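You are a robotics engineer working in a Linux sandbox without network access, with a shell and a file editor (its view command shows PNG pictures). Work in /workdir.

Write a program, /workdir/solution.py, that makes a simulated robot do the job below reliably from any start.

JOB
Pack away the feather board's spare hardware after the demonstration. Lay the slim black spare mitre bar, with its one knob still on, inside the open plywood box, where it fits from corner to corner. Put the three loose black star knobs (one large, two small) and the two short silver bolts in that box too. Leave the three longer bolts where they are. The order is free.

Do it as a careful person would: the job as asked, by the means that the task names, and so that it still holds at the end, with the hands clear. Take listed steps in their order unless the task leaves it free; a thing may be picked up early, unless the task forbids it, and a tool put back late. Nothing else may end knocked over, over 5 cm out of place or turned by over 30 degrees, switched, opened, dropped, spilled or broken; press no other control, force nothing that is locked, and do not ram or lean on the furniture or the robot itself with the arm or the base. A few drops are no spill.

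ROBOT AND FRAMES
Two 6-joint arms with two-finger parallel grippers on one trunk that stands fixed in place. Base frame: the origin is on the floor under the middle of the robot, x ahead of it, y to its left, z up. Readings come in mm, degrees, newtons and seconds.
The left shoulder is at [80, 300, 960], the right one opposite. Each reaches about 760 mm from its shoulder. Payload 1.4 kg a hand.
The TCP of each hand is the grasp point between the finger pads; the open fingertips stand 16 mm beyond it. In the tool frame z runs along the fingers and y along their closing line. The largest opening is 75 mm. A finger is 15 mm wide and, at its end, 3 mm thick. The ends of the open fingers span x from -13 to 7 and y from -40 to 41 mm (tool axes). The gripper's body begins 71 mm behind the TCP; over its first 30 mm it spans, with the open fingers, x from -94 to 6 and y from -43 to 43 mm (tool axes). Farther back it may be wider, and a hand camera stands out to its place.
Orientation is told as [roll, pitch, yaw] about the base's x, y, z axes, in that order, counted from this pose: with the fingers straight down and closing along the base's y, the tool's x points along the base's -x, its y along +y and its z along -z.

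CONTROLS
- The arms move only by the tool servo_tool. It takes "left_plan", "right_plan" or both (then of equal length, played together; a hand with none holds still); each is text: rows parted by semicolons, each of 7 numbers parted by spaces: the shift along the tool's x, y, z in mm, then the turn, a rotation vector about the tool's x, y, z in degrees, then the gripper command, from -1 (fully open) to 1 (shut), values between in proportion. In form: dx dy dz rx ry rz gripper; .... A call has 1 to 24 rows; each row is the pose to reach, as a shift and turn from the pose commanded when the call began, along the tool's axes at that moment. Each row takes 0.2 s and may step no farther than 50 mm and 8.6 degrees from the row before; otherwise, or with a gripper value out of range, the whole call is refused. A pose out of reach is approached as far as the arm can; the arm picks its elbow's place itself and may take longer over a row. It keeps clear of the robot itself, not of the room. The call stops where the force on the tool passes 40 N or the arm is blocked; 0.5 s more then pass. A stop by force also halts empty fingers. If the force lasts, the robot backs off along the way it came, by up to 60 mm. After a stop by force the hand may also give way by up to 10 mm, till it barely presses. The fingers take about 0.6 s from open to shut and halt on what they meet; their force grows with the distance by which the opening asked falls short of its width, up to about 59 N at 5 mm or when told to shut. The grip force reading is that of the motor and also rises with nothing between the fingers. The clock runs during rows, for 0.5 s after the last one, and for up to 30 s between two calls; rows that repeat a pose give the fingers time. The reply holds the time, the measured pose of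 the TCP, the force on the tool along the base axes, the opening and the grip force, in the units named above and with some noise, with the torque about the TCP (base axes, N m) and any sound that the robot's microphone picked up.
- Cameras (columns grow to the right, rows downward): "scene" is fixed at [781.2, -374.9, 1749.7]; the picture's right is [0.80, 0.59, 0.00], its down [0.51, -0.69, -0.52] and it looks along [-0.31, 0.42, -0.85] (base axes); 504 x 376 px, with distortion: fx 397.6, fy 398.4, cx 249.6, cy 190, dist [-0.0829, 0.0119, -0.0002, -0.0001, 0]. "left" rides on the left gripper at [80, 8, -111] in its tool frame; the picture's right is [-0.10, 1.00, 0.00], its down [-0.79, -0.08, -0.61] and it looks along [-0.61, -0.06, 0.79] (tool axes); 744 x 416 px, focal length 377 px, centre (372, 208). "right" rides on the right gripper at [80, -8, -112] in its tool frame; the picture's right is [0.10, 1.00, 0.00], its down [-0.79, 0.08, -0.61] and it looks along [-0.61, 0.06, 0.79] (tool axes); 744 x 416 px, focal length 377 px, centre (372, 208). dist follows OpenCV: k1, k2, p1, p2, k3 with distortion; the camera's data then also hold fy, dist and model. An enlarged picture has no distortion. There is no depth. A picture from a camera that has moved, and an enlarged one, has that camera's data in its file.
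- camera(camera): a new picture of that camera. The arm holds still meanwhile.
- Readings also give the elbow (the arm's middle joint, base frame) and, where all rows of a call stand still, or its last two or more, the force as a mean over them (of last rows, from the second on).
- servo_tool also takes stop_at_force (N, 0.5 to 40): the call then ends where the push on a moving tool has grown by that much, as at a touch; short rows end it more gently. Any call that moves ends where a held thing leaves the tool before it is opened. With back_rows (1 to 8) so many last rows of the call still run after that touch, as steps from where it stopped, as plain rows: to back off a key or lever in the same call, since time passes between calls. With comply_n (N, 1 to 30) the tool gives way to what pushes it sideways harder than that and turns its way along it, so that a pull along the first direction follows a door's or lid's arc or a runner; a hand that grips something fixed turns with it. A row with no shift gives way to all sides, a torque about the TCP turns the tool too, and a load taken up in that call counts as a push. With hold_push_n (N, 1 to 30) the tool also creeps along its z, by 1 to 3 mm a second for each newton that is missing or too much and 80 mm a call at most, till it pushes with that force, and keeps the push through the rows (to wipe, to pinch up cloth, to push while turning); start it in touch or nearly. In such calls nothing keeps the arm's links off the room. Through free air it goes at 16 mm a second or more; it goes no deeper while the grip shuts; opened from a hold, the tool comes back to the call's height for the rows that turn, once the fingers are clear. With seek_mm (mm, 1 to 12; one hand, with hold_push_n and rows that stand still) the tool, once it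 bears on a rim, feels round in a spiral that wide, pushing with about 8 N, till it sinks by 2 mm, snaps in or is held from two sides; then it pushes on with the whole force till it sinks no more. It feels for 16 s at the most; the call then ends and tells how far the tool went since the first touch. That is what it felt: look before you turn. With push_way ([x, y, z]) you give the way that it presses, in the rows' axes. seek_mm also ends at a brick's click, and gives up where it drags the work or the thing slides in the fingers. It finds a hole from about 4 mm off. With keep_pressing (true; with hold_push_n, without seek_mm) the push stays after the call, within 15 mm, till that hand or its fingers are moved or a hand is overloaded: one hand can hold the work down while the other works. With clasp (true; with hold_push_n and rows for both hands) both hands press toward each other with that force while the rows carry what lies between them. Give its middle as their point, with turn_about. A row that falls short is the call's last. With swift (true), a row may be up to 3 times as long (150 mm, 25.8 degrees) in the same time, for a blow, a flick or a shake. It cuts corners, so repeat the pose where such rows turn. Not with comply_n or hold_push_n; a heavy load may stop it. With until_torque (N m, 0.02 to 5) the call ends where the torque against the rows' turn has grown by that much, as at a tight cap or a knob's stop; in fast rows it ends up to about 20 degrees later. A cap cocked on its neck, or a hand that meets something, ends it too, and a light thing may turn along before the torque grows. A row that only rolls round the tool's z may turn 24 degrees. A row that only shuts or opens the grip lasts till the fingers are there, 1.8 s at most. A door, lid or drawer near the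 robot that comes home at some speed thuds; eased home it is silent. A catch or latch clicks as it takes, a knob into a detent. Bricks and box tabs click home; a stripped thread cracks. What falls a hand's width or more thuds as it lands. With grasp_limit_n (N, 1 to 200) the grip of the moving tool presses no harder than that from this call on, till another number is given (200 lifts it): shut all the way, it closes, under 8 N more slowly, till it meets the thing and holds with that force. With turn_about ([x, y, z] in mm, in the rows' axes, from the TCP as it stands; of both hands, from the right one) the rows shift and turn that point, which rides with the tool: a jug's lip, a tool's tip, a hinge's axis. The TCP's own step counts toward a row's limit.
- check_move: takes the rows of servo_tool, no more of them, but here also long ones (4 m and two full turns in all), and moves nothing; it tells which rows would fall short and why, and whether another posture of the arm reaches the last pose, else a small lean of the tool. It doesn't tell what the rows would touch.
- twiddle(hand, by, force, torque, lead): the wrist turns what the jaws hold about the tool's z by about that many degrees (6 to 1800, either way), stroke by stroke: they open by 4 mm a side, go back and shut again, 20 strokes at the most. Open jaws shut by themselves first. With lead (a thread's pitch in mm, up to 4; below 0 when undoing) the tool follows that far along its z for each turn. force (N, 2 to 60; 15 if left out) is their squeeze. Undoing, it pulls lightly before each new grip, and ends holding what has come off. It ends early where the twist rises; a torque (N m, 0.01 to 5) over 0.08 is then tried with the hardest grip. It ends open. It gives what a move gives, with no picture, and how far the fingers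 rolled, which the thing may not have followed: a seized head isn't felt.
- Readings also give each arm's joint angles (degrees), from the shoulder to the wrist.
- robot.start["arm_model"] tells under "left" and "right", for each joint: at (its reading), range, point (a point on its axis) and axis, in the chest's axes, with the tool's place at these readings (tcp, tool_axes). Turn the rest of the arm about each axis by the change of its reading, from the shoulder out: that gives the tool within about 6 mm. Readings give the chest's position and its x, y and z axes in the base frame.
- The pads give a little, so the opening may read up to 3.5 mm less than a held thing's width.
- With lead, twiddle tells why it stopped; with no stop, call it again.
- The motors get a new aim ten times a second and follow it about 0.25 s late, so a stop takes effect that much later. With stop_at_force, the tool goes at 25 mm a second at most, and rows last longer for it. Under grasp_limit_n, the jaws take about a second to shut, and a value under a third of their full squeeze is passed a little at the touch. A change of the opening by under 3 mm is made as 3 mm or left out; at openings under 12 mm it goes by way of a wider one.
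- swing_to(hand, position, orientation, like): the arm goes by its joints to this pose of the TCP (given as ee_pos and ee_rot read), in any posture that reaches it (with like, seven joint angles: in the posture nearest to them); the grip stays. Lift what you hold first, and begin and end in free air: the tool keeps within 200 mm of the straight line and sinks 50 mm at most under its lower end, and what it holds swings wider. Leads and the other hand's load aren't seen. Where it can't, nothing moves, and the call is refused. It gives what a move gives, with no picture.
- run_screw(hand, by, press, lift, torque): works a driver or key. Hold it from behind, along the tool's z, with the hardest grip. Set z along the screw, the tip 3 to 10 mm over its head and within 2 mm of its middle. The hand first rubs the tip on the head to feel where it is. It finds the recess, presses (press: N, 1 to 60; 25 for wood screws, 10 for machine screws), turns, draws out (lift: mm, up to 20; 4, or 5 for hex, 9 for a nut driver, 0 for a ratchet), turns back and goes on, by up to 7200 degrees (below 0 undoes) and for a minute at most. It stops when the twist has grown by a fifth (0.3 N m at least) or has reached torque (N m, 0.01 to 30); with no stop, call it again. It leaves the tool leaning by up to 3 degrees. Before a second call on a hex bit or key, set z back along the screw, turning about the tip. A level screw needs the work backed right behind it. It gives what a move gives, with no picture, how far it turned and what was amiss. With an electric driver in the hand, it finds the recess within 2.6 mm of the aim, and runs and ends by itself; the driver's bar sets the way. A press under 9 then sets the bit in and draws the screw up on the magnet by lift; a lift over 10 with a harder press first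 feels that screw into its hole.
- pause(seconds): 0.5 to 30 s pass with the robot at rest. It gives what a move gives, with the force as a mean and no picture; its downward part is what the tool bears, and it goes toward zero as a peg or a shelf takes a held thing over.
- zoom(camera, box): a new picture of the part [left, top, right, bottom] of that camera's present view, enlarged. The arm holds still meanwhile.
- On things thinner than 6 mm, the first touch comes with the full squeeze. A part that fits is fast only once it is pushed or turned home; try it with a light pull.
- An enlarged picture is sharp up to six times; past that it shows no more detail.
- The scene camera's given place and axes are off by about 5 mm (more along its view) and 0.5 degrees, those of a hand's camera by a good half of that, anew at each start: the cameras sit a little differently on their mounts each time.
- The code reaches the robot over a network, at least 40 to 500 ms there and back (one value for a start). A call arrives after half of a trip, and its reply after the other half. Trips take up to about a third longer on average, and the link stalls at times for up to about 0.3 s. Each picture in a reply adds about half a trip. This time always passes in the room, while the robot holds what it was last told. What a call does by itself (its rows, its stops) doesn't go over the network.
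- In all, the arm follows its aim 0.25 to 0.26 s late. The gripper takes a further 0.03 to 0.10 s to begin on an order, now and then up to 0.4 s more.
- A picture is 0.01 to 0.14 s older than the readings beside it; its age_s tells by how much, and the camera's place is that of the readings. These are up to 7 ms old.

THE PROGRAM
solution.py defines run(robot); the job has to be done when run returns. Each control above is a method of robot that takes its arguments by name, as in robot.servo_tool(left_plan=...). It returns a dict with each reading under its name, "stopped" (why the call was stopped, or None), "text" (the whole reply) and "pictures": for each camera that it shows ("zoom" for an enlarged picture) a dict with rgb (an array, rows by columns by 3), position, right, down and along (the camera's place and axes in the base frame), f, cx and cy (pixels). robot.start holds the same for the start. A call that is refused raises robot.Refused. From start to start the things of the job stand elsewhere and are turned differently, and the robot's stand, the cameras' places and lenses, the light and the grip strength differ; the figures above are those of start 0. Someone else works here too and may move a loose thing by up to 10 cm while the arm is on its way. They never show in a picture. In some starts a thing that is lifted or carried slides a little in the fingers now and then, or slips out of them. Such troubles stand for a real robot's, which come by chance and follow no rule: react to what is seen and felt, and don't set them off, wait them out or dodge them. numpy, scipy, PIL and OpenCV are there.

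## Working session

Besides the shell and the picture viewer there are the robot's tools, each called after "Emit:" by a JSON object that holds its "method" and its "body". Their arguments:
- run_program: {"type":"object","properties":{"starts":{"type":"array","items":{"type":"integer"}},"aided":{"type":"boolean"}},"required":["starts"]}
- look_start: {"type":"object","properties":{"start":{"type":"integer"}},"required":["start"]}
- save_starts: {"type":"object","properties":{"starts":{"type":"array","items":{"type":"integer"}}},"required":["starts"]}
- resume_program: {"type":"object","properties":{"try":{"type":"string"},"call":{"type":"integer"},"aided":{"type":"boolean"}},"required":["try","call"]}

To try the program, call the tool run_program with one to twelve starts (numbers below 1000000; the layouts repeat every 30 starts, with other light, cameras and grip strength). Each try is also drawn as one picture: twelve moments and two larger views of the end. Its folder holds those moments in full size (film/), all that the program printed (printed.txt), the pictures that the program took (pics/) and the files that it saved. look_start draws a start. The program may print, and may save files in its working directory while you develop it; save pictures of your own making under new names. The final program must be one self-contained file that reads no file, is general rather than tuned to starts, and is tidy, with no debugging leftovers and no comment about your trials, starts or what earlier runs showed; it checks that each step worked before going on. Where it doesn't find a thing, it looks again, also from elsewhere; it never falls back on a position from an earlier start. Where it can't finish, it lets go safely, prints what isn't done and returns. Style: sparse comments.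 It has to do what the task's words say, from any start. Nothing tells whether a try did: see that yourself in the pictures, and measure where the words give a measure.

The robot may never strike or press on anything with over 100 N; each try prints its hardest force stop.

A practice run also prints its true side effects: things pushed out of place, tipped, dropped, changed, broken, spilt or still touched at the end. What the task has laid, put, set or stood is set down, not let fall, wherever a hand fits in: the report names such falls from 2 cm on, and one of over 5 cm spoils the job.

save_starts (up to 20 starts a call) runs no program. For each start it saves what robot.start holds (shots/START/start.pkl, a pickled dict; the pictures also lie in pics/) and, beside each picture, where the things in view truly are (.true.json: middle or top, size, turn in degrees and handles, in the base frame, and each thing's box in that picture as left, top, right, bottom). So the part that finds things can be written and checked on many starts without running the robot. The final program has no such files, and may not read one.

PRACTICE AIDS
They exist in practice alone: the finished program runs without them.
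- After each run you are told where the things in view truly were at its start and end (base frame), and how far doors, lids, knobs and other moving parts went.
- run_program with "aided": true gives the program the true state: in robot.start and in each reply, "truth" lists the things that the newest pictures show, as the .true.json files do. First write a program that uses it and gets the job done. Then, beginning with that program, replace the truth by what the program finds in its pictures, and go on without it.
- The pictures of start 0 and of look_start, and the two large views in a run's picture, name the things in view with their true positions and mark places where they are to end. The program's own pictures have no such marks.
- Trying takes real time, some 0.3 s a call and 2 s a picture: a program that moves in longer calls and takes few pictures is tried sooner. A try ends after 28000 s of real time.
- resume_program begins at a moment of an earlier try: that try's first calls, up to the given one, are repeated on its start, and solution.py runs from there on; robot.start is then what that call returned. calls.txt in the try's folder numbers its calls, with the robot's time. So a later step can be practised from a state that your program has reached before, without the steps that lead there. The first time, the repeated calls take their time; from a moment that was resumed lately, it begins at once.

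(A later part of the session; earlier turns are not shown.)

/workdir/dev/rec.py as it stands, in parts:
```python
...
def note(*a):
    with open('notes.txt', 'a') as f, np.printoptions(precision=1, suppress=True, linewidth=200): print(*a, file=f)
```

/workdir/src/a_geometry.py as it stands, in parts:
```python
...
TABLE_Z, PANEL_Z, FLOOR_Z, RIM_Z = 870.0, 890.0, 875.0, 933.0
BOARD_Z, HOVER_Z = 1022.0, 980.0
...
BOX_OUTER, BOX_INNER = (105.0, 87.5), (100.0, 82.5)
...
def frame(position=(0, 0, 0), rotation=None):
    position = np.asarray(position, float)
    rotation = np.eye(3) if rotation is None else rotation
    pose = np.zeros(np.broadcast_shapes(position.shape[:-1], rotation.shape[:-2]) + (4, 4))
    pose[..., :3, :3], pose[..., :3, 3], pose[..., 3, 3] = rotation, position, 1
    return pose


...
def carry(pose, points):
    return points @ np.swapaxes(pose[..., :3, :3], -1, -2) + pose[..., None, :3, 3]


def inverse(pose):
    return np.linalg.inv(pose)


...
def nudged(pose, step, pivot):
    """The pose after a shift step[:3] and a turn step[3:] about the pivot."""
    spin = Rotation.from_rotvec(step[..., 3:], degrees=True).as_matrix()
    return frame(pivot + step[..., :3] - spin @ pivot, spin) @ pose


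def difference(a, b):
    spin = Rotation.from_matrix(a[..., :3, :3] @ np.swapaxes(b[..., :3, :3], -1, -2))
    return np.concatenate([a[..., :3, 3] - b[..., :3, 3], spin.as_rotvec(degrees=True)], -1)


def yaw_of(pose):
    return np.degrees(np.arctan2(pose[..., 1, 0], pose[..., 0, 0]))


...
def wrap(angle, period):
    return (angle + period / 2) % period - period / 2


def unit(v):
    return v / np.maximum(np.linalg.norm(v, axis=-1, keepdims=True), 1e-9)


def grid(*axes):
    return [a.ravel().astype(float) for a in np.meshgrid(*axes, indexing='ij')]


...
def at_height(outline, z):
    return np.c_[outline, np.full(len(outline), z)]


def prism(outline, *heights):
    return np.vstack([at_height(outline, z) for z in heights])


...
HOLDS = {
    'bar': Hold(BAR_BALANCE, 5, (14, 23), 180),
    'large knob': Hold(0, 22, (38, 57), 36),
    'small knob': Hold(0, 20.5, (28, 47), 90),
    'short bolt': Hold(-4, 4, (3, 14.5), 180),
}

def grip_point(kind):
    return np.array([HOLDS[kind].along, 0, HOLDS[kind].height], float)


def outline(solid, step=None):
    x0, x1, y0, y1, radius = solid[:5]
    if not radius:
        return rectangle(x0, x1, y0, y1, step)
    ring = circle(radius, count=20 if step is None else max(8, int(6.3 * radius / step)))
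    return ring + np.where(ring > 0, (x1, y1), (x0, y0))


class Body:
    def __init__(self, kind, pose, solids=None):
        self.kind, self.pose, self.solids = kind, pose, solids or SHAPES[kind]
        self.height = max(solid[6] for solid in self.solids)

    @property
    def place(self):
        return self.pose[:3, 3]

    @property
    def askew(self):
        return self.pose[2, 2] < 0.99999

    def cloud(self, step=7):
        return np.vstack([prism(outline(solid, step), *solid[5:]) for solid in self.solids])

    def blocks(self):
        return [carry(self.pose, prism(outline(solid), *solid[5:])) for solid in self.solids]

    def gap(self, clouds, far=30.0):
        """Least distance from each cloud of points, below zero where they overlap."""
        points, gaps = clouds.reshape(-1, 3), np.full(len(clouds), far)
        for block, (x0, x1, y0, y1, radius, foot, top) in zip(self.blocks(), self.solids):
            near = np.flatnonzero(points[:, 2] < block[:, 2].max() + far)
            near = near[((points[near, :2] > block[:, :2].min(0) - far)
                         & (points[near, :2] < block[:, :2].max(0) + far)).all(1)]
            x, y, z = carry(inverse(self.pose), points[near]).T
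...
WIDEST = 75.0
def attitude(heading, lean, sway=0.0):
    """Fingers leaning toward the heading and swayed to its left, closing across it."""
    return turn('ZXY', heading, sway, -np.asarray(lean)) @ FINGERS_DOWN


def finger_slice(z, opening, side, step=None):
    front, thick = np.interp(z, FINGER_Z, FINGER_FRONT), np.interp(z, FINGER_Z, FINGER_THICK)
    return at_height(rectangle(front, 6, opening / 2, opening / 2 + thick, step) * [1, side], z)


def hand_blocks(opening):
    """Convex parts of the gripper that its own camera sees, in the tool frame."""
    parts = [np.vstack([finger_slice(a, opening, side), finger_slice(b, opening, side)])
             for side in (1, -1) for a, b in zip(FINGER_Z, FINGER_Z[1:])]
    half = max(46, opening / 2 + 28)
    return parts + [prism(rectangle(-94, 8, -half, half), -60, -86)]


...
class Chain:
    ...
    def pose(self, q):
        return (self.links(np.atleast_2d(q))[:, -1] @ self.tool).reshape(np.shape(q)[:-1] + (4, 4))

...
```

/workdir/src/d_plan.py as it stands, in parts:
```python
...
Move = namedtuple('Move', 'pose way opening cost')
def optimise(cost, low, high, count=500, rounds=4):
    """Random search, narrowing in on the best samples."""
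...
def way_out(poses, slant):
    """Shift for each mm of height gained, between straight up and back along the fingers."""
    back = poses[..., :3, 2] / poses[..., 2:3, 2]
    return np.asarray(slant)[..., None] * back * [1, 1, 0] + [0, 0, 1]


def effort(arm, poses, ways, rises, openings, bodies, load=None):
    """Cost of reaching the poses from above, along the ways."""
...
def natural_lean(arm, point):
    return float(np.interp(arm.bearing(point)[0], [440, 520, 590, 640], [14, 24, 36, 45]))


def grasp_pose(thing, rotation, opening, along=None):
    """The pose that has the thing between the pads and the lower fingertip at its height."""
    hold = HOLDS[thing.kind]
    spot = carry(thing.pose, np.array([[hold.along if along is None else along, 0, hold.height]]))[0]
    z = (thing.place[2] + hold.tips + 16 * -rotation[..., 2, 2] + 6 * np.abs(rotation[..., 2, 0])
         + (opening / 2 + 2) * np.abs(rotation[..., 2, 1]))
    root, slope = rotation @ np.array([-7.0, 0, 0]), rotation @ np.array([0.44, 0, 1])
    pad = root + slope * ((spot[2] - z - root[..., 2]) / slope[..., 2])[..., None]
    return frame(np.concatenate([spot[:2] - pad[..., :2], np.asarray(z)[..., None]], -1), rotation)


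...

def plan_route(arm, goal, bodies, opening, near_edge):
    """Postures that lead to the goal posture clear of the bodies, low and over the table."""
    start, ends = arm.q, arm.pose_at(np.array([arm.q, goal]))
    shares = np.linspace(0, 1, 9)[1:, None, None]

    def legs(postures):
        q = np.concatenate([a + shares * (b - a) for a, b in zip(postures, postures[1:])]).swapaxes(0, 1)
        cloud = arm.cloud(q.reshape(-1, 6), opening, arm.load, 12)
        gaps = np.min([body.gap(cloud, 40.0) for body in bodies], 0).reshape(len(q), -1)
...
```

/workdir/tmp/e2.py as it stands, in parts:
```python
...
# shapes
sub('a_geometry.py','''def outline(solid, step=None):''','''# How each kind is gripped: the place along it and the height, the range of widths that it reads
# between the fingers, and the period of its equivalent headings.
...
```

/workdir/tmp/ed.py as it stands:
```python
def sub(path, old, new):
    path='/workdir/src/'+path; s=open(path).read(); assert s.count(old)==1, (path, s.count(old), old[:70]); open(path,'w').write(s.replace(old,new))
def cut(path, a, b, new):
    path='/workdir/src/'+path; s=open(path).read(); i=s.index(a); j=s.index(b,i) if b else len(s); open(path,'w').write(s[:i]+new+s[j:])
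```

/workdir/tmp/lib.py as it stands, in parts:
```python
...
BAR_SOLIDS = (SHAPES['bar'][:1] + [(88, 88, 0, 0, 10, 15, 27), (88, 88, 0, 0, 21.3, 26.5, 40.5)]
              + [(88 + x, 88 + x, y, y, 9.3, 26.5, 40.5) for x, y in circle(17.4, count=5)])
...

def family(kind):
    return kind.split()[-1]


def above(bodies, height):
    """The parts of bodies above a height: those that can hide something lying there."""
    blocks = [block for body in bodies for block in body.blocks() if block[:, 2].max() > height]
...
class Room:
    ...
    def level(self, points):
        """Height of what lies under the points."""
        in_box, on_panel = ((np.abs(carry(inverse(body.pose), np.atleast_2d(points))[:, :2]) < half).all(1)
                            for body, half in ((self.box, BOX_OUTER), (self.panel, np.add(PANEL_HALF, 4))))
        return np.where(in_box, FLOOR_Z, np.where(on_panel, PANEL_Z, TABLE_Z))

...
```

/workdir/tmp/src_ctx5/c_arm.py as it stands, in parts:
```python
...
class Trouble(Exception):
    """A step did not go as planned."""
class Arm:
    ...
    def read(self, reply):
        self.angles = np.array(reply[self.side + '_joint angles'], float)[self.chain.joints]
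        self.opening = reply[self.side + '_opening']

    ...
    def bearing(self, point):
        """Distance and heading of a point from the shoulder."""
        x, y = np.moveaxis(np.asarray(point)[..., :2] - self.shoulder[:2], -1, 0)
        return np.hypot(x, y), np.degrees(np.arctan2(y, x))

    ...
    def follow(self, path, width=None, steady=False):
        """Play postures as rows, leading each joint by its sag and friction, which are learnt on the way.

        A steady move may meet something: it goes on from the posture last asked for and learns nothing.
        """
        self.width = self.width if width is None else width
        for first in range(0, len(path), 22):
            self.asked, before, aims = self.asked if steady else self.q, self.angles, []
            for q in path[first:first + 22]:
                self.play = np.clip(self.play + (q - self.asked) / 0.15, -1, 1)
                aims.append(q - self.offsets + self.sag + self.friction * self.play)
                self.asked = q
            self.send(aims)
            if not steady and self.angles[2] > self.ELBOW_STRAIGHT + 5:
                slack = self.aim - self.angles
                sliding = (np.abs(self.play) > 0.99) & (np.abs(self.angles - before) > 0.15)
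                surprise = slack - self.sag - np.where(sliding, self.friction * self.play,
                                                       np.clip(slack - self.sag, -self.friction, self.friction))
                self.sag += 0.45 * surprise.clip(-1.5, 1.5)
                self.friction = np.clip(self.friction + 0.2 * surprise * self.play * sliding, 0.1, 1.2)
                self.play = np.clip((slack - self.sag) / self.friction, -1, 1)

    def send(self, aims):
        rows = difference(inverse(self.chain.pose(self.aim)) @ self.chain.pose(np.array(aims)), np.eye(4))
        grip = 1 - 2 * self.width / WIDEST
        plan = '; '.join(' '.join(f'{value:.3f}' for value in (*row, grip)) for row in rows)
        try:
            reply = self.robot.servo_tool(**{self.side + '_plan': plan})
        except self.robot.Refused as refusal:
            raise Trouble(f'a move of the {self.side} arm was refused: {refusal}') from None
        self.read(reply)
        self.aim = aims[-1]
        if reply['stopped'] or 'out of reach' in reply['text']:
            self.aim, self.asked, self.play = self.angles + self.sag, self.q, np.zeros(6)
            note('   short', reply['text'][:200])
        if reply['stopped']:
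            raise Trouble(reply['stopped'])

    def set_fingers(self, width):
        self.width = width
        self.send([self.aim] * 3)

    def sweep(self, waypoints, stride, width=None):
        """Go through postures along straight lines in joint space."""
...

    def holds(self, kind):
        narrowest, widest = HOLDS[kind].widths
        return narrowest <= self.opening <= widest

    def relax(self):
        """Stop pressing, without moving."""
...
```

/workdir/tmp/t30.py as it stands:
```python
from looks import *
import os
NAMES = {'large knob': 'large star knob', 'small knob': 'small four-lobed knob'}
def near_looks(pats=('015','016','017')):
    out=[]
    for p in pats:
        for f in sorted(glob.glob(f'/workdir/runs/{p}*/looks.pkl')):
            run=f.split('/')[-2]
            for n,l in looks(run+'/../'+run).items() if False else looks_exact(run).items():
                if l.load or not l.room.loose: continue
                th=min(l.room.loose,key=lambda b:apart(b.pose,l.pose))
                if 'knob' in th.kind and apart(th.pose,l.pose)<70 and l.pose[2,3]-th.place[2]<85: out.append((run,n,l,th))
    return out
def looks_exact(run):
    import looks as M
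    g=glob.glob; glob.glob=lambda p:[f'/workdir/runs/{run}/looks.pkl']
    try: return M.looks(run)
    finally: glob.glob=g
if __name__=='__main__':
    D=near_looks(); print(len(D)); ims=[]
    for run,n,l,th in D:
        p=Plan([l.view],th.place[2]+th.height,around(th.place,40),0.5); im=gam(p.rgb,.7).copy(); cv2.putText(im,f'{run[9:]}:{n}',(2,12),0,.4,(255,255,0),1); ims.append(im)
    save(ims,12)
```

```bash
cd /workdir && grep -n -A9 "^Hold = " tmp/src_ctx5/*.py; cat tmp/t_plan.py; cat tmp/falls.py; cat tmp/t45.py; cat dev/falls.py
```

```text
tmp/src_ctx5/d_plan.py:5:Hold = namedtuple('Hold', 'along height tips widths period')
tmp/src_ctx5/d_plan.py-6-HOLDS = {
tmp/src_ctx5/d_plan.py-7-    'bar': Hold(BAR_BALANCE, 5, 1.0, (14, 23), 360),
tmp/src_ctx5/d_plan.py-8-    'large knob': Hold(0, 22, 9.0, (38, 57), 36),
tmp/src_ctx5/d_plan.py-9-    'small knob': Hold(0, 20, 8.0, (28, 47), 90),
tmp/src_ctx5/d_plan.py-10-    'short bolt': Hold(-4, 4, 0.3, (3, 14.5), 180),
tmp/src_ctx5/d_plan.py-11-}
tmp/src_ctx5/d_plan.py-12-Move = namedtuple('Move', 'pose way opening cost')
tmp/src_ctx5/d_plan.py-13-
tmp/src_ctx5/d_plan.py-14-
from data import *
import time, os, lib
lib.SPARE=float(os.environ.get('SP',0.1))
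class Fake:
    def __init__(s,start): s.start=start
def truth_of(i):
    T={}
    for f in glob.glob(f'/workdir/shots/{i}/pics/000_*.true.json')+glob.glob(f'/workdir/shots/{(i+30)%60}/pics/000_*.true.json'):
        for x in json.load(open(f))['things']:
            if 'centre' in x: T.setdefault((x['name'], round(x['centre'][0]/8), round(x['centre'][1]/8)), x)
    return list(T.values())
def bodies_of(T):
    bar=things(T,'spare mitre bar')[0]['centre']; dx,dy=bar[0]-589,bar[1]-127
    B=dict(box=Body('box',true_box(T)),panel=Body('panel',flat(627+dx,208+dy,PANEL_Z,-2)),board=Body('tall board',flat(570+dx,-227+dy,1022,0)))
    loose=[Body('bar',flat(589+dx,127+dy,890,144)),Body('large knob',flat(577+dx,210+dy,890,110)),Body('short bolt',flat(462+dx,103+dy,890,97)),Body('short bolt',flat(452+dx,-218+dy,870,-99))]
    for k in {k['centre'][1]>bar[1]:k for k in things(T,'small four-lobed knob')}.values(): loose.append(Body('small knob',flat(*k['centre'][:2],k['foot_top_z'][0],k['yaw']+45)))
    long=[Body('long bolt',flat(x+dx,y+dy,890,a)) for x,y,a in((635,183,-8),(658,230,-30),(652,210,-15))]
    return B,loose,long
def angles(p):
    x,y,z=p[:3,:3].T
    return np.degrees([np.arctan2(-y[0],y[1]),np.arctan2(-x[2],-z[2]),np.arcsin(y[2])])
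if __name__=='__main__':
  for i in map(int,sys.argv[1:]):
    s=pickle.load(open(f'/workdir/shots/{i}/start.pkl','rb')); B,loose,long=bodies_of(truth_of(i))
    arms={h:Arm(Fake(s),h) for h in('left','right')}; box=B['box']; packed=[]
    loose.sort(key=lambda t:(['bar','large knob','small knob','short bolt'].index(t.kind),t.place[1]))
    while loose:
        t=loose.pop(0); arm=arms['left' if t.place[1]>box.place[1] else 'right']; t0=time.time()
        others=[box,B['board']]+loose+long+packed+([B['panel']] if t.place[2]<880 else [])
        lean=natural_lean(arm,box.place)
        if t.kind=='bar': lean=max(lean,natural_lean(arm,t.place))
        g=plan_grasp(arm,t,others,lean); t1=time.time()
        q=arm.postures(g.pose[None])[0]; gap=min((o.gap(arm.cloud(q,g.opening))[0],o.kind) for o in others)
        arm.load=Body(t.kind,held_pose(t,g.pose),BAR_SOLIDS if t.kind=='bar' else None); arm.opening={'bar':18,'large knob':48,'small knob':34,'short bolt':7}[t.kind]
        p=plan_placing(arm,box,others,t.kind!='bar' and any('knob' in x.kind for x in loose)); t2=time.time()
        q=arm.postures(p.pose[None])[0]; gap2=min((o.gap(arm.cloud(q,p.opening,arm.load))[0],o.kind) for o in others)
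        fin=p.pose@arm.load.pose
        hov=arm.postures(np.array([shifted(g.pose,g.way*(HOVER_Z-g.pose[2,3])),shifted(p.pose,p.way*(RIM_Z+16-FLOOR_Z))]))[0]
        arm.angles=hov[0]
        try: r=[arm.pose_at(x)[:3,3].round() for x in plan_route(arm,hov[1],others,arm.opening,B['board'].place[0]-140)[:-1]]
        except Trouble as e: r=e
        sp=arm.postures(np.array([g.pose,shifted(g.pose,g.way*(HOVER_Z-g.pose[2,3])),p.pose,shifted(p.pose,p.way*(HOVER_Z-p.pose[2,3]))]))[1]
        if max(g.cost,p.cost)>35 or isinstance(r,Exception) or sp.min()<1.5: print(i,sp,f" {t.kind:10s} {arm.side[0]} pick {g.cost:5.1f} {angles(g.pose).round()} o{g.opening:.0f} gap {gap[0]:.0f} {gap[1]} | put {p.cost:5.1f} {angles(p.pose).round()} at {(inverse(box.pose)@fin)[:2,3].round()} z{fin[2,3]-875:.0f} tilt {tilt_of(fin):.0f} gap {gap2[0]:.0f} {gap2[1]} {r if isinstance(r,Exception) else ''}",flush=True)
        packed.append(Body(t.kind,levelled(fin,FLOOR_Z))); arm.load=None
    im=np.zeros((200,230,3),np.uint8)
    for k,b in enumerate([box]+packed):
        for bl in b.blocks(): cv2.polylines(im,[np.rint(carry(inverse(box.pose),bl)[:len(bl)//2,:2]+[115,100]).astype(np.int32)],True,(255,255,255))
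        cv2.putText(im,str(k or i),tuple(np.rint(carry(inverse(box.pose),b.place[None])[0,:2]+[115,100]).astype(int)),0,.4,(255,255,0))
    Image.fromarray(im).save(f'/workdir/tmp/pack_{i:02d}.png')
from t30 import *
import time
def unview(d):
    v=View.__new__(View); v.__dict__.update(d); v.rgb=v.rgb.astype(np.float32); return v
def cases():
    for f in sorted(glob.glob('/workdir/runs/02[3-4]*/falls.pkl')):
        for c in pickle.load(open(f,'rb')):
            if len(c['hand'])<3 or np.hypot(*(c['at'][:2,3]-c['mine']['centre'][:2]))>300: continue
            l=L(); l.__dict__.update(c); l.name=f.split('/')[-2][9:]+c['kind'][0]
            l.scene=[unview(v) for v in c['scene']]; l.hand=[unview(v) for v in c['hand']]
            r=l.room=Room(*[Body(*c[k]) for k in('box','board','panel')]); r.loose=[Body(*b) for b in c['loose']]; r.other_bolts=[Body(*b) for b in c['other_bolts']]
            t=things(c['truth'],'plywood box')[0]; l.off=np.r_[r.box.place[:2]-t['centre'][:2],0]
            l.place=np.array(c['mine']['centre'])+l.off; l.knob=c['knob']+l.off
            yield l
def crop(view,point,size,bodies=(),px=200,text=''):
    im=gam(view.rgb,.7).copy(); c=view.project(point); r=size/view.grain(point); k=px/2/r
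    M=np.array([[k,0,px/2-c[0]*k],[0,k,px/2-c[1]*k]]); im=cv2.warpAffine(im,M,(px,px))
    for b in bodies:
        for blk in b.blocks(): cv2.polylines(im,[cv2.convexHull(np.int32(view.project(blk)@M[:,:2].T+M[:,2]))],True,(0,255,0),1)
    cv2.putText(im,text,(2,12),0,.45,(255,255,0),1); return im
def best_tile(l,p): return min(l.scene[1:],key=lambda v:np.abs(v.project(p)/v.size-.5).max())
from falls import *
def mid(b): return carry(b.pose,np.array([[0,0,28. if b.kind=='bar' else 14.5]]))[0]
prev=None
for l in cases():
    if len(sys.argv)>1 and not any(l.name.endswith(a) for a in sys.argv[1:]): continue
    r=l.room; T=[t for t in l.truth if t is not l.mine and t['centre'][2]>860]
    others=[Body('x',frame(np.array(t['centre'])+l.off),[(0,0,0,0,30,-18,18)]) for t in T if t['name'] in('large star knob','small four-lobed knob')+(('threaded star knob',) if l.kind!='bar' else ())]
    if l.kind!='bar': others+=[x for x in r.loose if x.kind=='bar']+[Body('x',flat(*(np.array(t['centre'])+l.off),t['yaw']),[(-108,108,-15,15,0,-25,5)]) for t in T if t['name']=='spare mitre bar' and not r.known('bar')]
    hide=[b for body in [r.board,r.fixtures]+others for b in body.blocks()]
    views=[v.without(hide) for v in l.scene]; t=time.time()
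    lumps=find_lumps(views,r.area); v1,b=fit_fallen(views[:1],l.kind,lumps,r.level)
    s=f'{l.name} scene {v1:.2f} {(mid(b)-l.place).round().astype(int)} {tilt_of(b.pose):.0f}'
    V=[v.without(hide) for v in [best_tile(l,l.place)]+l.hand]
    seeds=carry(b.pose,np.array([[88,0,30.],[0,0,5],[-60,0,5]]) if l.kind=='bar' else np.array([[0,0,18.]]))
    v,b=fit_fallen(V,l.kind,seeds,r.level)
    s+=f' | {v:.2f} {(mid(b)-l.place).round().astype(int)} {tilt_of(b.pose):.0f}/{l.mine["tilt"]}'
    if l.kind!='bar': s+=f" other kind {fit_fallen(V,'large knob' if l.kind[0]=='s' else 'small knob',seeds,r.level)[0]:.2f}"
    print(s,f'{time.time()-t:.0f}s',flush=True)


def run(robot):
    robot = Rec(robot); job = Job(robot); data = []
    rng = np.random.default_rng(int(abs(robot.start['left_ee_pos'][0]) * 1000))
    for arm in job.arms:
        arm.glide(shifted(arm.pose, [0, 0, 95]), 25); arm.sweep(arm.postures(job.parking(arm)[None])[0], 32)
    job.first_survey(); room = job.room
    keep = lambda v: {**v.__dict__, 'rgb': v.rgb.clip(0, 255).astype(np.uint8)}
    pack = lambda b: b and (b.kind, b.pose.copy(), b.solids)
    for kind in ('large knob', 'bar', 'small knob'):
        try:
            thing = max(room.known(kind), key=lambda t: t.place[1]); arm = job.arm_for(thing.place)
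            job.inspect(arm, thing); job.pick(arm, thing)
            share = rng.uniform(-0.1, 0.8 if kind == 'bar' else 0.5)
            pose, way, opening, cost = plan_placing(arm, room.box, room.bodies() + [room.panel], True)
            q = arm.postures(shifted(pose, way * (HOVER_Z - pose[2, 3]))[None])[0][0]
            goal = arm.pose_at(arm.q + max(share, 0) * (q - arm.q))
            for _ in range(30):
                other = nudged(goal, np.r_[0, 0, 6, rng.normal(size=3) * [12, 8, 3]], goal[:3, 3])
                if arm.postures(other[None])[1][0] > 2: goal = other; break
            job.travel(arm, goal)
            at = (arm.pose @ arm.load.pose)
            arm.set_fingers(min(arm.opening + 14, 75)); arm.load = None
            job.park(); wide = job.scene()
            T = [t for t in robot.truth if 'centre' in t]
            mine = min([t for t in T if t['name'] == NAMES[kind]], key=lambda t: np.hypot(*(at[:2, 3] - t['centre'][:2])))
            note('FELL', kind, round(share, 2), mine['centre'], mine['tilt'], mine['foot_top_z'][0])
            if mine['centre'][2] < 850: continue
            place = np.array(mine['centre'], float); knob = place
            if kind == 'bar': knob = np.array(([t['centre'] for t in T if t['name'] == 'threaded star knob'] + [place + 88 * turn('z', mine['yaw'])[:, 0]])[0], float)
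            tiles = job.enlarge(wide, room.area)
            case = dict(kind=kind, at=at, truth=T, mine=mine, knob=knob, scene=[keep(v) for v in tiles], hand=[], box=pack(room.box), board=pack(room.board), panel=pack(room.panel),
                        loose=[pack(b) for b in room.loose], other_bolts=[pack(b) for b in room.other_bolts])
            data.append(case)
            fallen = Body('large knob' if kind == 'bar' else kind, flat(*knob[:2], 870, 0), [(0, 0, 0, 0, 27, 0, knob[2] - 845)]); fallen.kind = 'fallen'
            room.other_bolts.append(fallen)
            if kind == 'bar': room.other_bolts.append(Body('fallen', flat(*place[:2], 870, np.degrees(np.arctan2(*(knob - place)[1::-1]))), [(-108, 108, -22, 22, 0, 0, mine['foot_top_z'][1] - 870)]))
            arm = job.arm_for(place)
            for heading in (-35, 35, 0):
                points = place + prism(circle(100 if kind == 'bar' else 45), -20, 20)
                case['hand'].append(keep(job.look_at(arm, points, 1075 if kind == 'bar' else 1030, heading)))
        except Exception as e:
            note('ERR', kind, repr(e))
            if job.busy and job.busy.load: break
    pickle.dump(data, open('falls.pkl', 'wb'))
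```

```bash
cd /workdir && cat runs/020_start63/notes.txt | cut -c1-200 | head -70; ls runs/020_start63
```

```text
[11]    notice 1.63 bar [586.  174.9 890. ]
[11]    notice 1.41 large knob [574.7 255.4 890. ]
[11]    notice 1.36 small knob [554.5 355.2 890. ]
[11]    notice 1.34 small knob [ 472.8 -349.3  870. ]
[11]    notice 1.08 long bolt [647.  257.2 890. ]
[11]    notice 1.07 long bolt [652.8 277.4 890. ]
[11]    notice 1.01 long bolt [631.2 231.  890. ]
[11]    notice 0.79 short bolt [462.8 153.  890. ]
[11]    notice 0.7 short bolt [454.4 383.6 890. ]
[11]    notice 0.53 short bolt [ 445.4 -176.4  870. ]
[11]    notice 0.42 short bolt [652.8 389.4 870. ]
[11]    notice 0.42 short bolt [690.6 389.  870. ]
[11] box [505. -22. 933.] yaw 90 err [-4.6 -1.8] true yaw 90 tilt 0 z [870.0, 933.0] board [ 565. -178. 1022.] 1.5 panel [624.8 255.1 890. ]
[11]    bar [586. 175. 890.] yaw 145 err [-3.  -2.1] true yaw 144 tilt 0 z [890.0, 946.0]
[11]    large knob [575. 255. 890.] yaw 36 err [-2.3 -4.6] true yaw 110 tilt 0 z [890.0, 920.0]
[11]    small knob [555. 355. 890.] yaw 72 err [-2.5 -3.8] true yaw 119 tilt 0 z [890.0, 917.0]
[11]    small knob [ 473. -349.  870.] yaw 72 err [-7.2 -3.3] true yaw -64 tilt 0 z [870.0, 897.0]
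[11]    long bolt [647. 257. 890.] yaw -18 err [12.  24.2] true yaw -94 tilt 93 z [885.0, 904.0]
[11]    long bolt [653. 277. 890.] yaw -33 err [ 0.8 17.4] true yaw -102 tilt 93 z [885.0, 904.0]
[11]    long bolt [631. 231. 890.] yaw -9 err [-3.8 -2. ] true yaw -94 tilt 93 z [885.0, 904.0]
[11]    short bolt [ 445. -176.  870.] yaw 63 err [-6.6 -8.4] true yaw -180 tilt 95 z [865.0, 884.0]
[11]    short bolt [463. 153. 890.] yaw 90 err [ 0.8 -0. ] true yaw 179 tilt 95 z [884.0, 904.0]
[11]    short bolt [454. 384. 890.] yaw 168
[14] cal left [ 353.    93.3 1097. ] 1.0 276 [-12.2  -8.9   8.1  -3.2  -2.    0.2]
[17] cal left [ 372.1   16.4 1026.7] 1.0 259 [-1.6  1.2 -4.   0.3  0.3 -0. ]
[20] cal left [ 433.4  147.5 1058. ] 1.0 288 [-0.5  3.4  0.6 -0.2 -0.7  0. ]
[22] bar fit 0.92 174
[23] grasp bar [586. 175. 890.] yaw 144 err [-3.  -2.1] true yaw 144 tilt 0 z [890.0, 946.0] cost 5 [-36.  29.   2.] 38.44 [21.1]
[26] bar fit 0.78 138
[26] aim [-1.4 -2.9  0. ] -0.31 [585. 172. 890.] yaw 144 err [-4.4 -5. ] true yaw 144 tilt 0 z [890.0, 946.0]
[29]    step [0.3 0.4 5.7] 7.43
[30]    step [0.4 0.4 5.8] 0.04
[31]    step [1.2 0.3 7.8] 2.06
[32]    step [-0.1  1.3  4. ] -3.8
[33]    step [1.8 1.  6.5] 2.48
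[34]    step [ 2.4 -0.1  7.2] 0.74
[35]    step [ 2.6  0.9 11.2] 4.0
[36]    step [ 2.9 -0.2 14.5] 3.27
[37] touched [ 3.1  0.8  3.4  0.  -1.1  0. ]
[39] gripped 17.6 [ 2.7  2.7  1.4  0.1 -0.9  0.2]
[42] held 0.66 54 [-1.5 -1.9  4.2  0.3  4.1 -0.3]
[42] placing bar cost 24 [-53.  30.   5.] [ -0.6  -6.  -48.9] [23.9]
[43]    short t: 93.7
left_ee_pos: [520.1, 46.0, 975.6]
left_ee_rot: [5.9, -26.0, -53.1]
left_contact_force: [2.7, -2.9, 2.7]
left_moment: [0.05, 0.05, 0.03]
left_opening: 0.0
left_grasp_force: 43.2
left_joint angl
[43] TROUBLE stopped in row 12 (left hand): the held thing left the tool; the commanded pose is now the measured one
[54] cal right [ 346.2 -125.6 1096.9] 0.89 255 [-3.1  0.7 -2.3 -1.7 -2.4  1.7]
[57] cal right [ 414.  -150.4 1028.1] 0.88 246 [-0.8  0.3  0.3  0.1 -0.4  0.1]
[60] cal right [ 351.3  -62.1 1061.3] 0.9 256 [ 2.6 -0.1 -1.5 -0.4  0.1  0. ]
[93] TROUBLE no bar is to be seen
[132] TROUBLE no bar is to be seen
[171] TROUBLE no bar is to be seen
[210] TROUBLE no bar is to be seen
[249] TROUBLE no bar is to be seen
[288] TROUBLE no bar is to be seen
[291] found [(1.32, 'large knob', array([576., 256., 890.]))]
[292] grasp large knob [575. 255. 890.] yaw 38 err [-2.3 -4.6] true yaw 110 tilt 0 z [890.0, 920.0] cost 1 [-13.  29.  -3.] 74.77 [23.3]
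[296] aim [-1.2 -4.1  0.5]
[299]    step [-0.9  0.5 -0.6] 0.9
[300]    step [-0.5 -0.6  1.6] 2.11
[301]    step [-1.1 -0.8  2. ] 0.41
[304] gripped 51.7 [-0.7 -2.1  3.  -0.4 -0.1 -0.1]
[307] placing large knob cost 24 [-7. 31. -7.] [-45.9  33.  -56.7] [19.8]
[309] rim 0.79 123 [-1.2  2.7 -5.4  0.   0.6  0. ]
[311] rim 0.78 122 [-0.   0.4  0.1 -0.  -0.2  0. ]
calls.txt
film
film.png
log.pkl
looks.pkl
notes.txt
pics
printed.txt
solution.py
```

```bash
cd /workdir
cat > tmp/e4.py <<'EOF'
from ed import *
sub('a_geometry.py', '''def grip_point(kind):
''', '''def family(kind):
    return kind.split()[-1]


def grip_point(kind):
''')
sub('a_geometry.py', '''    def cloud(self, step=7):
        return np.vstack([prism(outline(solid, step), *solid[5:]) for solid in self.solids])
''', '''    @property
    def widths(self):
        narrowest, widest = HOLDS[self.kind].widths
        return (0.4 * narrowest, widest + 10) if self.askew else (narrowest, widest)

    def cloud(self, step=7):
        return np.vstack([prism(outline(solid, step), *solid[5:]) for solid in self.solids])

    def points(self, step=7):
        return carry(self.pose, self.cloud(step))

    def moved(self, by):
        return Body(self.kind, by @ self.pose, self.solids)
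''')
sub('a_geometry.py', '''def hand_blocks(opening):
''', '''def fingertips(opening):
    return np.vstack([finger_slice(16, opening, side) for side in (1, -1)])


def hand_blocks(opening):
''')
sub('d_plan.py', "'pose way opening cost'", "'pose way rise opening cost'")
cut('d_plan.py', 'def grasp_pose(', 'def plan_route(', '''def headroom(poses, lowest):
    """How far to rise from the poses so that a load which reaches this low clears the rim."""
    return np.maximum(HOVER_Z - poses[..., 2, 3], max(RIM_Z + 22 - lowest, 45))


def resting_lean(load):
    """The lean of the fingers at which their load lies as it would on a level floor."""
    if load.kind != 'bar':
        return np.degrees(np.arctan2(-load.pose[0, 2], -load.pose[2, 2]))
    leans = np.arange(-45, 75, 0.5)
    corners = (load.cloud() - grip_point('bar')) @ load.pose[:3, :3].T
    return leans[(attitude(0, leans)[:, 2] @ corners.T).min(1).argmax()]


def grasp_pose(spot, floor, rotation, opening, width):
    """The pose that has the spot between the pads, with the fingertips below it but above the floor."""
    sway = np.abs(rotation[..., 2, 1])
    tips = np.maximum(floor + 0.7 + (opening / 2 + 2) * sway, spot[..., 2] - 13 - width / 2 * sway)
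    z = tips - 16 * rotation[..., 2, 2] + 6 * np.abs(rotation[..., 2, 0])
    root, slope = rotation @ np.array([-7.0, 0, 0]), rotation @ np.array([0.44, 0, 1])
    pad = root + slope * ((spot[..., 2] - z - root[..., 2]) / slope[..., 2])[..., None]
    return frame(np.concatenate([spot[..., :2] - pad[..., :2], z[..., None]], -1), rotation)


def plan_grasp(arm, thing, room):
    kind, (narrowest, widest) = thing.kind, thing.widths
    toward, lowest = arm.bearing(thing.place)[1], thing.points()[:, 2].min()
    bodies = room.bodies() + [room.panel] * int(thing.askew or thing.place[2] < PANEL_Z)
    # The heading that is square to the thing, how far it may be off, and the lean that suits the box.
    square, period = yaw_of(thing.pose) + {'bar': 180, 'large knob': 90}.get(kind, 0), HOLDS[kind].period
    twist, strict = {'bar': (0, 0.35), 'short bolt': (15, 0.06)}.get(kind, (180, 0.04))
    wanted, pitch = natural_lean(arm, room.box.place), 0
    if kind == 'bar':
        wanted = max(wanted, natural_lean(arm, thing.place))
        pitch = resting_lean(thing.moved(frame(rotation=attitude(square, 0).T)))
    elif kind == 'short bolt':
        wanted = max(wanted - 20, 12)
    elif abs(thing.pose[2, 2]) < 0.9:
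        square, period, twist = np.degrees(np.arctan2(thing.pose[1, 2], thing.pose[0, 2])), 180, 20

    def build(heading, lean, sway, slant, slack, along, higher):
        off = wrap(toward + heading - square, period)
        heading = toward + heading - off + np.clip(off, -twist, twist)
        opening = np.minimum(widest + slack, WIDEST)
        spots = carry(thing.pose, grip_point(kind) + np.outer(along - np.clip(along, -10, 10), [1, 0, 0]))
        floor = room.level(spots) if thing.askew else thing.place[2]
        poses = grasp_pose(spots + np.outer(higher, [0, 0, 1]), floor, attitude(heading, lean, sway), opening, widest - 6)
        return poses, way_out(poses, slant), headroom(poses, lowest), opening, heading - square

    def cost(heading, lean, sway, slant, slack, along, higher):
        poses, ways, rises, opening, turned = build(heading, lean, sway, slant, slack, along, higher)
        facing = np.cos(np.radians(turned))
        return (effort(arm, poses, ways, rises, opening, bodies)
                + strict * (6 * np.abs(lean + pitch * facing - wanted) + sway ** 2) + 25 * (kind == 'bar') * (facing < 0)
                + 0.006 * wrap(turned, period) ** 2 + 4 * (1 - slant) + 6 * np.exp(-slack / 7) + 0.02 * np.abs(heading)
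                + 0.04 * (np.abs(along) - 10).clip(0) ** 2 + 0.5 * higher ** 2)

    along, higher = 40 * (kind == 'bar'), 8 * thing.askew
    best, least = optimise(cost, [-130, -10, -32, 0, 0, -along, 0], [130, 48, 32, 1, 22, along, higher], 250, 4 + 2 * thing.askew)
    return Move(*(part[0] for part in build(*best[:, None])[:4]), least)


def as_load(thing, grasp):
    """A thing in the tool frame, once the fingers have shut on it, centring and squaring it."""
    if thing.kind == 'bar':
        spot = carry(thing.pose, np.array([[(inverse(thing.pose) @ grasp)[0, 3], 0, 5]]))
        thing = Body('bar', thing.pose, BAR_SOLIDS)
    else:
        spot = carry(thing.pose, grip_point(thing.kind)[None])
        if thing.askew:
            heights = thing.points()[:, 2]
            thing = Body(thing.kind, frame([*spot[0, :2], heights.min()]), [(0, 0, 0, 0, 28, 0, np.ptp(heights))])
    load, spot = thing.moved(inverse(grasp)), carry(inverse(grasp), spot)[0]
    faces = load.pose[:3, :3] @ (load.pose[1, :3] * [family(thing.kind) == 'knob', 1, thing.askew])
    load.pose = nudged(load.pose, np.r_[0, -spot[1], 0, np.degrees(np.cross(unit(faces), [0, 1, 0]))], spot)
    return load


def plan_placing(arm, box, bodies, more):
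    """A pose that sets the arm's load down in the box, sparing room if more knobs are to come."""
    load = arm.load
    opening, lean_now = min(arm.opening + 10, WIDEST), resting_lean(load)
    lowest = np.vstack([load.points(), fingertips(opening)])
    toward = arm.bearing(box.place)[1]
    room = np.c_[tuple(grid(np.arange(-60, 61, 5), np.arange(-45, 46, 5)))]
    spots = carry(box.pose, at_height(room, FLOOR_Z + 10 - RIM_Z))[:, None]
    room = room[np.min([body.gap(spots) for body in bodies], 0) > 13]
    hog = {'bar': 0, 'short bolt': 38}.get(load.kind, 60)
    # Limits of x, y, heading, tilt, slant and height, and what tilt costs.
    reach, tilt, slant, above, strict = {'bar': ((20, 20), 8, 0, 0, 0.5),
                                         'short bolt': ((85, 68), 35, 1, 12, 0.008)}.get(load.kind, ((78, 60), 18, 1, 0, 0.06))

    def build(x, y, heading, lean, sway, slant, above):
        rotation = attitude(toward + heading, lean_now + lean, sway)
        position = np.stack([x, y, 0 * x], -1) @ box.pose[:3, :3].T + box.place - rotation @ load.place
        position[..., 2] = FLOOR_Z + above - (rotation[..., 2, :] @ lowest.T).min(-1)
        poses = frame(position, rotation)
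        return poses, way_out(poses, slant), headroom(poses, FLOOR_Z)

    def cost(x, y, heading, lean, sway, slant, above):
        poses, ways, rises = build(x, y, heading, lean, sway, slant, above)
        outside = (np.abs(carry(inverse(box.pose) @ poses, lowest)[..., :2]) - BOX_INNER).max((1, 2)).clip(0)
        taken = ((hog - np.hypot(x[:, None] - room[:, 0], y[:, None] - room[:, 1])) / 20).clip(0, 1).sum(1)
        return (effort(arm, poses, ways, rises, opening, bodies, load) + 100 * outside
                + strict * lean ** 2 + min(strict, 0.08) * sway ** 2 + 0.01 * np.abs(heading) + 2 * slant
                + 1.2 * above + 0.12 * taken * more)

    high = np.array([*reach, 75, tilt, tilt, slant, above])
    best, least = optimise(cost, high * [-1, -1, -1, -1, -1, 0, 0], high, 400, 6)
    return Move(*build(*best), opening, least)


''')
cut('c_arm.py', '    def send(self, aims):', '    def set_fingers(', '''    def send(self, aims):
        first = difference(self.chain.pose(aims[0]), self.chain.pose(self.aim)).reshape(2, 3)
        count = int((np.linalg.norm(first, axis=1) / [45, 8]).max())
        aims = [*np.linspace(self.aim, aims[0], count + 2)[1:-1], *aims]
        rows = difference(inverse(self.chain.pose(self.aim)) @ self.chain.pose(np.array(aims)), np.eye(4))
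        grip = 1 - 2 * self.width / WIDEST
        plan = '; '.join(' '.join(f'{value:.3f}' for value in (*row, grip)) for row in rows)
        try:
            reply = self.robot.servo_tool(**{self.side + '_plan': plan})
        except self.robot.Refused as refusal:
            raise Trouble(f'a move of the {self.side} arm was refused: {refusal}') from None
        self.read(reply)
        self.aim = aims[-1]
        if reply['stopped'] or 'out of reach' in reply['text']:
            self.aim, self.asked, self.play = self.angles + self.sag, self.q, np.zeros(6)
            note('   short', reply['text'][:200].replace('\\n', ' '))
        if reply['stopped']:
            raise Trouble(reply['stopped'])

''')
sub('c_arm.py', '''range(0, len(path), 22):''', '''range(0, len(path), 20):''')
sub('c_arm.py', '''path[first:first + 22]''', '''path[first:first + 20]''')
sub('c_arm.py', '''    def holds(self, kind):
        narrowest, widest = HOLDS[kind].widths
        return narrowest <= self.opening <= widest

''', '')
EOF
cd tmp && python3 e4.py && cd .. && python3 build.py && cat tmp/looks.py tmp/t30.py | head -70
```

```text
from data import *
from views import wire, gam
class L: pass
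def looks(run):
    out={}
    for d in pickle.load(open(glob.glob(f'/workdir/runs/{run}*/looks.pkl')[0],'rb')):
        l=L(); l.__dict__.update(d); v=View.__new__(View); v.__dict__.update(d['view']); v.rgb=v.rgb.astype(np.float32); l.view=v
        un=lambda b: b and Body(*b); r=l.room=Room(*[un(d[k]) for k in('box','board','panel')]); l.load=un(d['load'])
        for k in('loose','packed','other_bolts'): setattr(r,k,[un(b) for b in d.get(k,d.get('long_bolts'))])
        out[l.n]=l
    return out
def draw(l,extra=(),model=True):
    im=gam(l.view.rgb,.7).copy(); r=l.room
    if model:
        for b in [r.box]+r.loose+r.contents(): wire(im,l.view,b.blocks())
        if l.load: wire(im,l.view,Body(l.load.kind,l.pose@l.load.pose).blocks(),col=(255,0,255))
    for b in extra: wire(im,l.view,b.blocks(),col=(255,0,0))
    im=im[::-1,::-1].copy(); cv2.putText(im,f'{l.n} z{l.pose[2,3]:.0f}',(5,20),0,.7,(255,255,0),2); return im
if __name__=='__main__':
    K=looks(sys.argv[1]); ns=[int(a) for a in sys.argv[2:] if a!='raw'] or list(K); print(list(K))
    ims=[draw(K[n],model='raw' not in sys.argv) for n in ns]; c=1 if len(ims)==1 else 2 if len(ims)<=4 else 3 if len(ims)<=15 else 4
    save(ims,c,width=min(1900,744*c))
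from looks import *
import os
NAMES = {'large knob': 'large star knob', 'small knob': 'small four-lobed knob'}
def near_looks(pats=('015','016','017')):
    out=[]
    for p in pats:
        for f in sorted(glob.glob(f'/workdir/runs/{p}*/looks.pkl')):
            run=f.split('/')[-2]
            for n,l in looks(run+'/../'+run).items() if False else looks_exact(run).items():
                if l.load or not l.room.loose: continue
                th=min(l.room.loose,key=lambda b:apart(b.pose,l.pose))
                if 'knob' in th.kind and apart(th.pose,l.pose)<70 and l.pose[2,3]-th.place[2]<85: out.append((run,n,l,th))
    return out
def looks_exact(run):
    import looks as M
    g=glob.glob; glob.glob=lambda p:[f'/workdir/runs/{run}/looks.pkl']
    try: return M.looks(run)
    finally: glob.glob=g
if __name__=='__main__':
    D=near_looks(); print(len(D)); ims=[]
    for run,n,l,th in D:
        p=Plan([l.view],th.place[2]+th.height,around(th.place,40),0.5); im=gam(p.rgb,.7).copy(); cv2.putText(im,f'{run[9:]}:{n}',(2,12),0,.4,(255,255,0),1); ims.append(im)
    save(ims,12)
```

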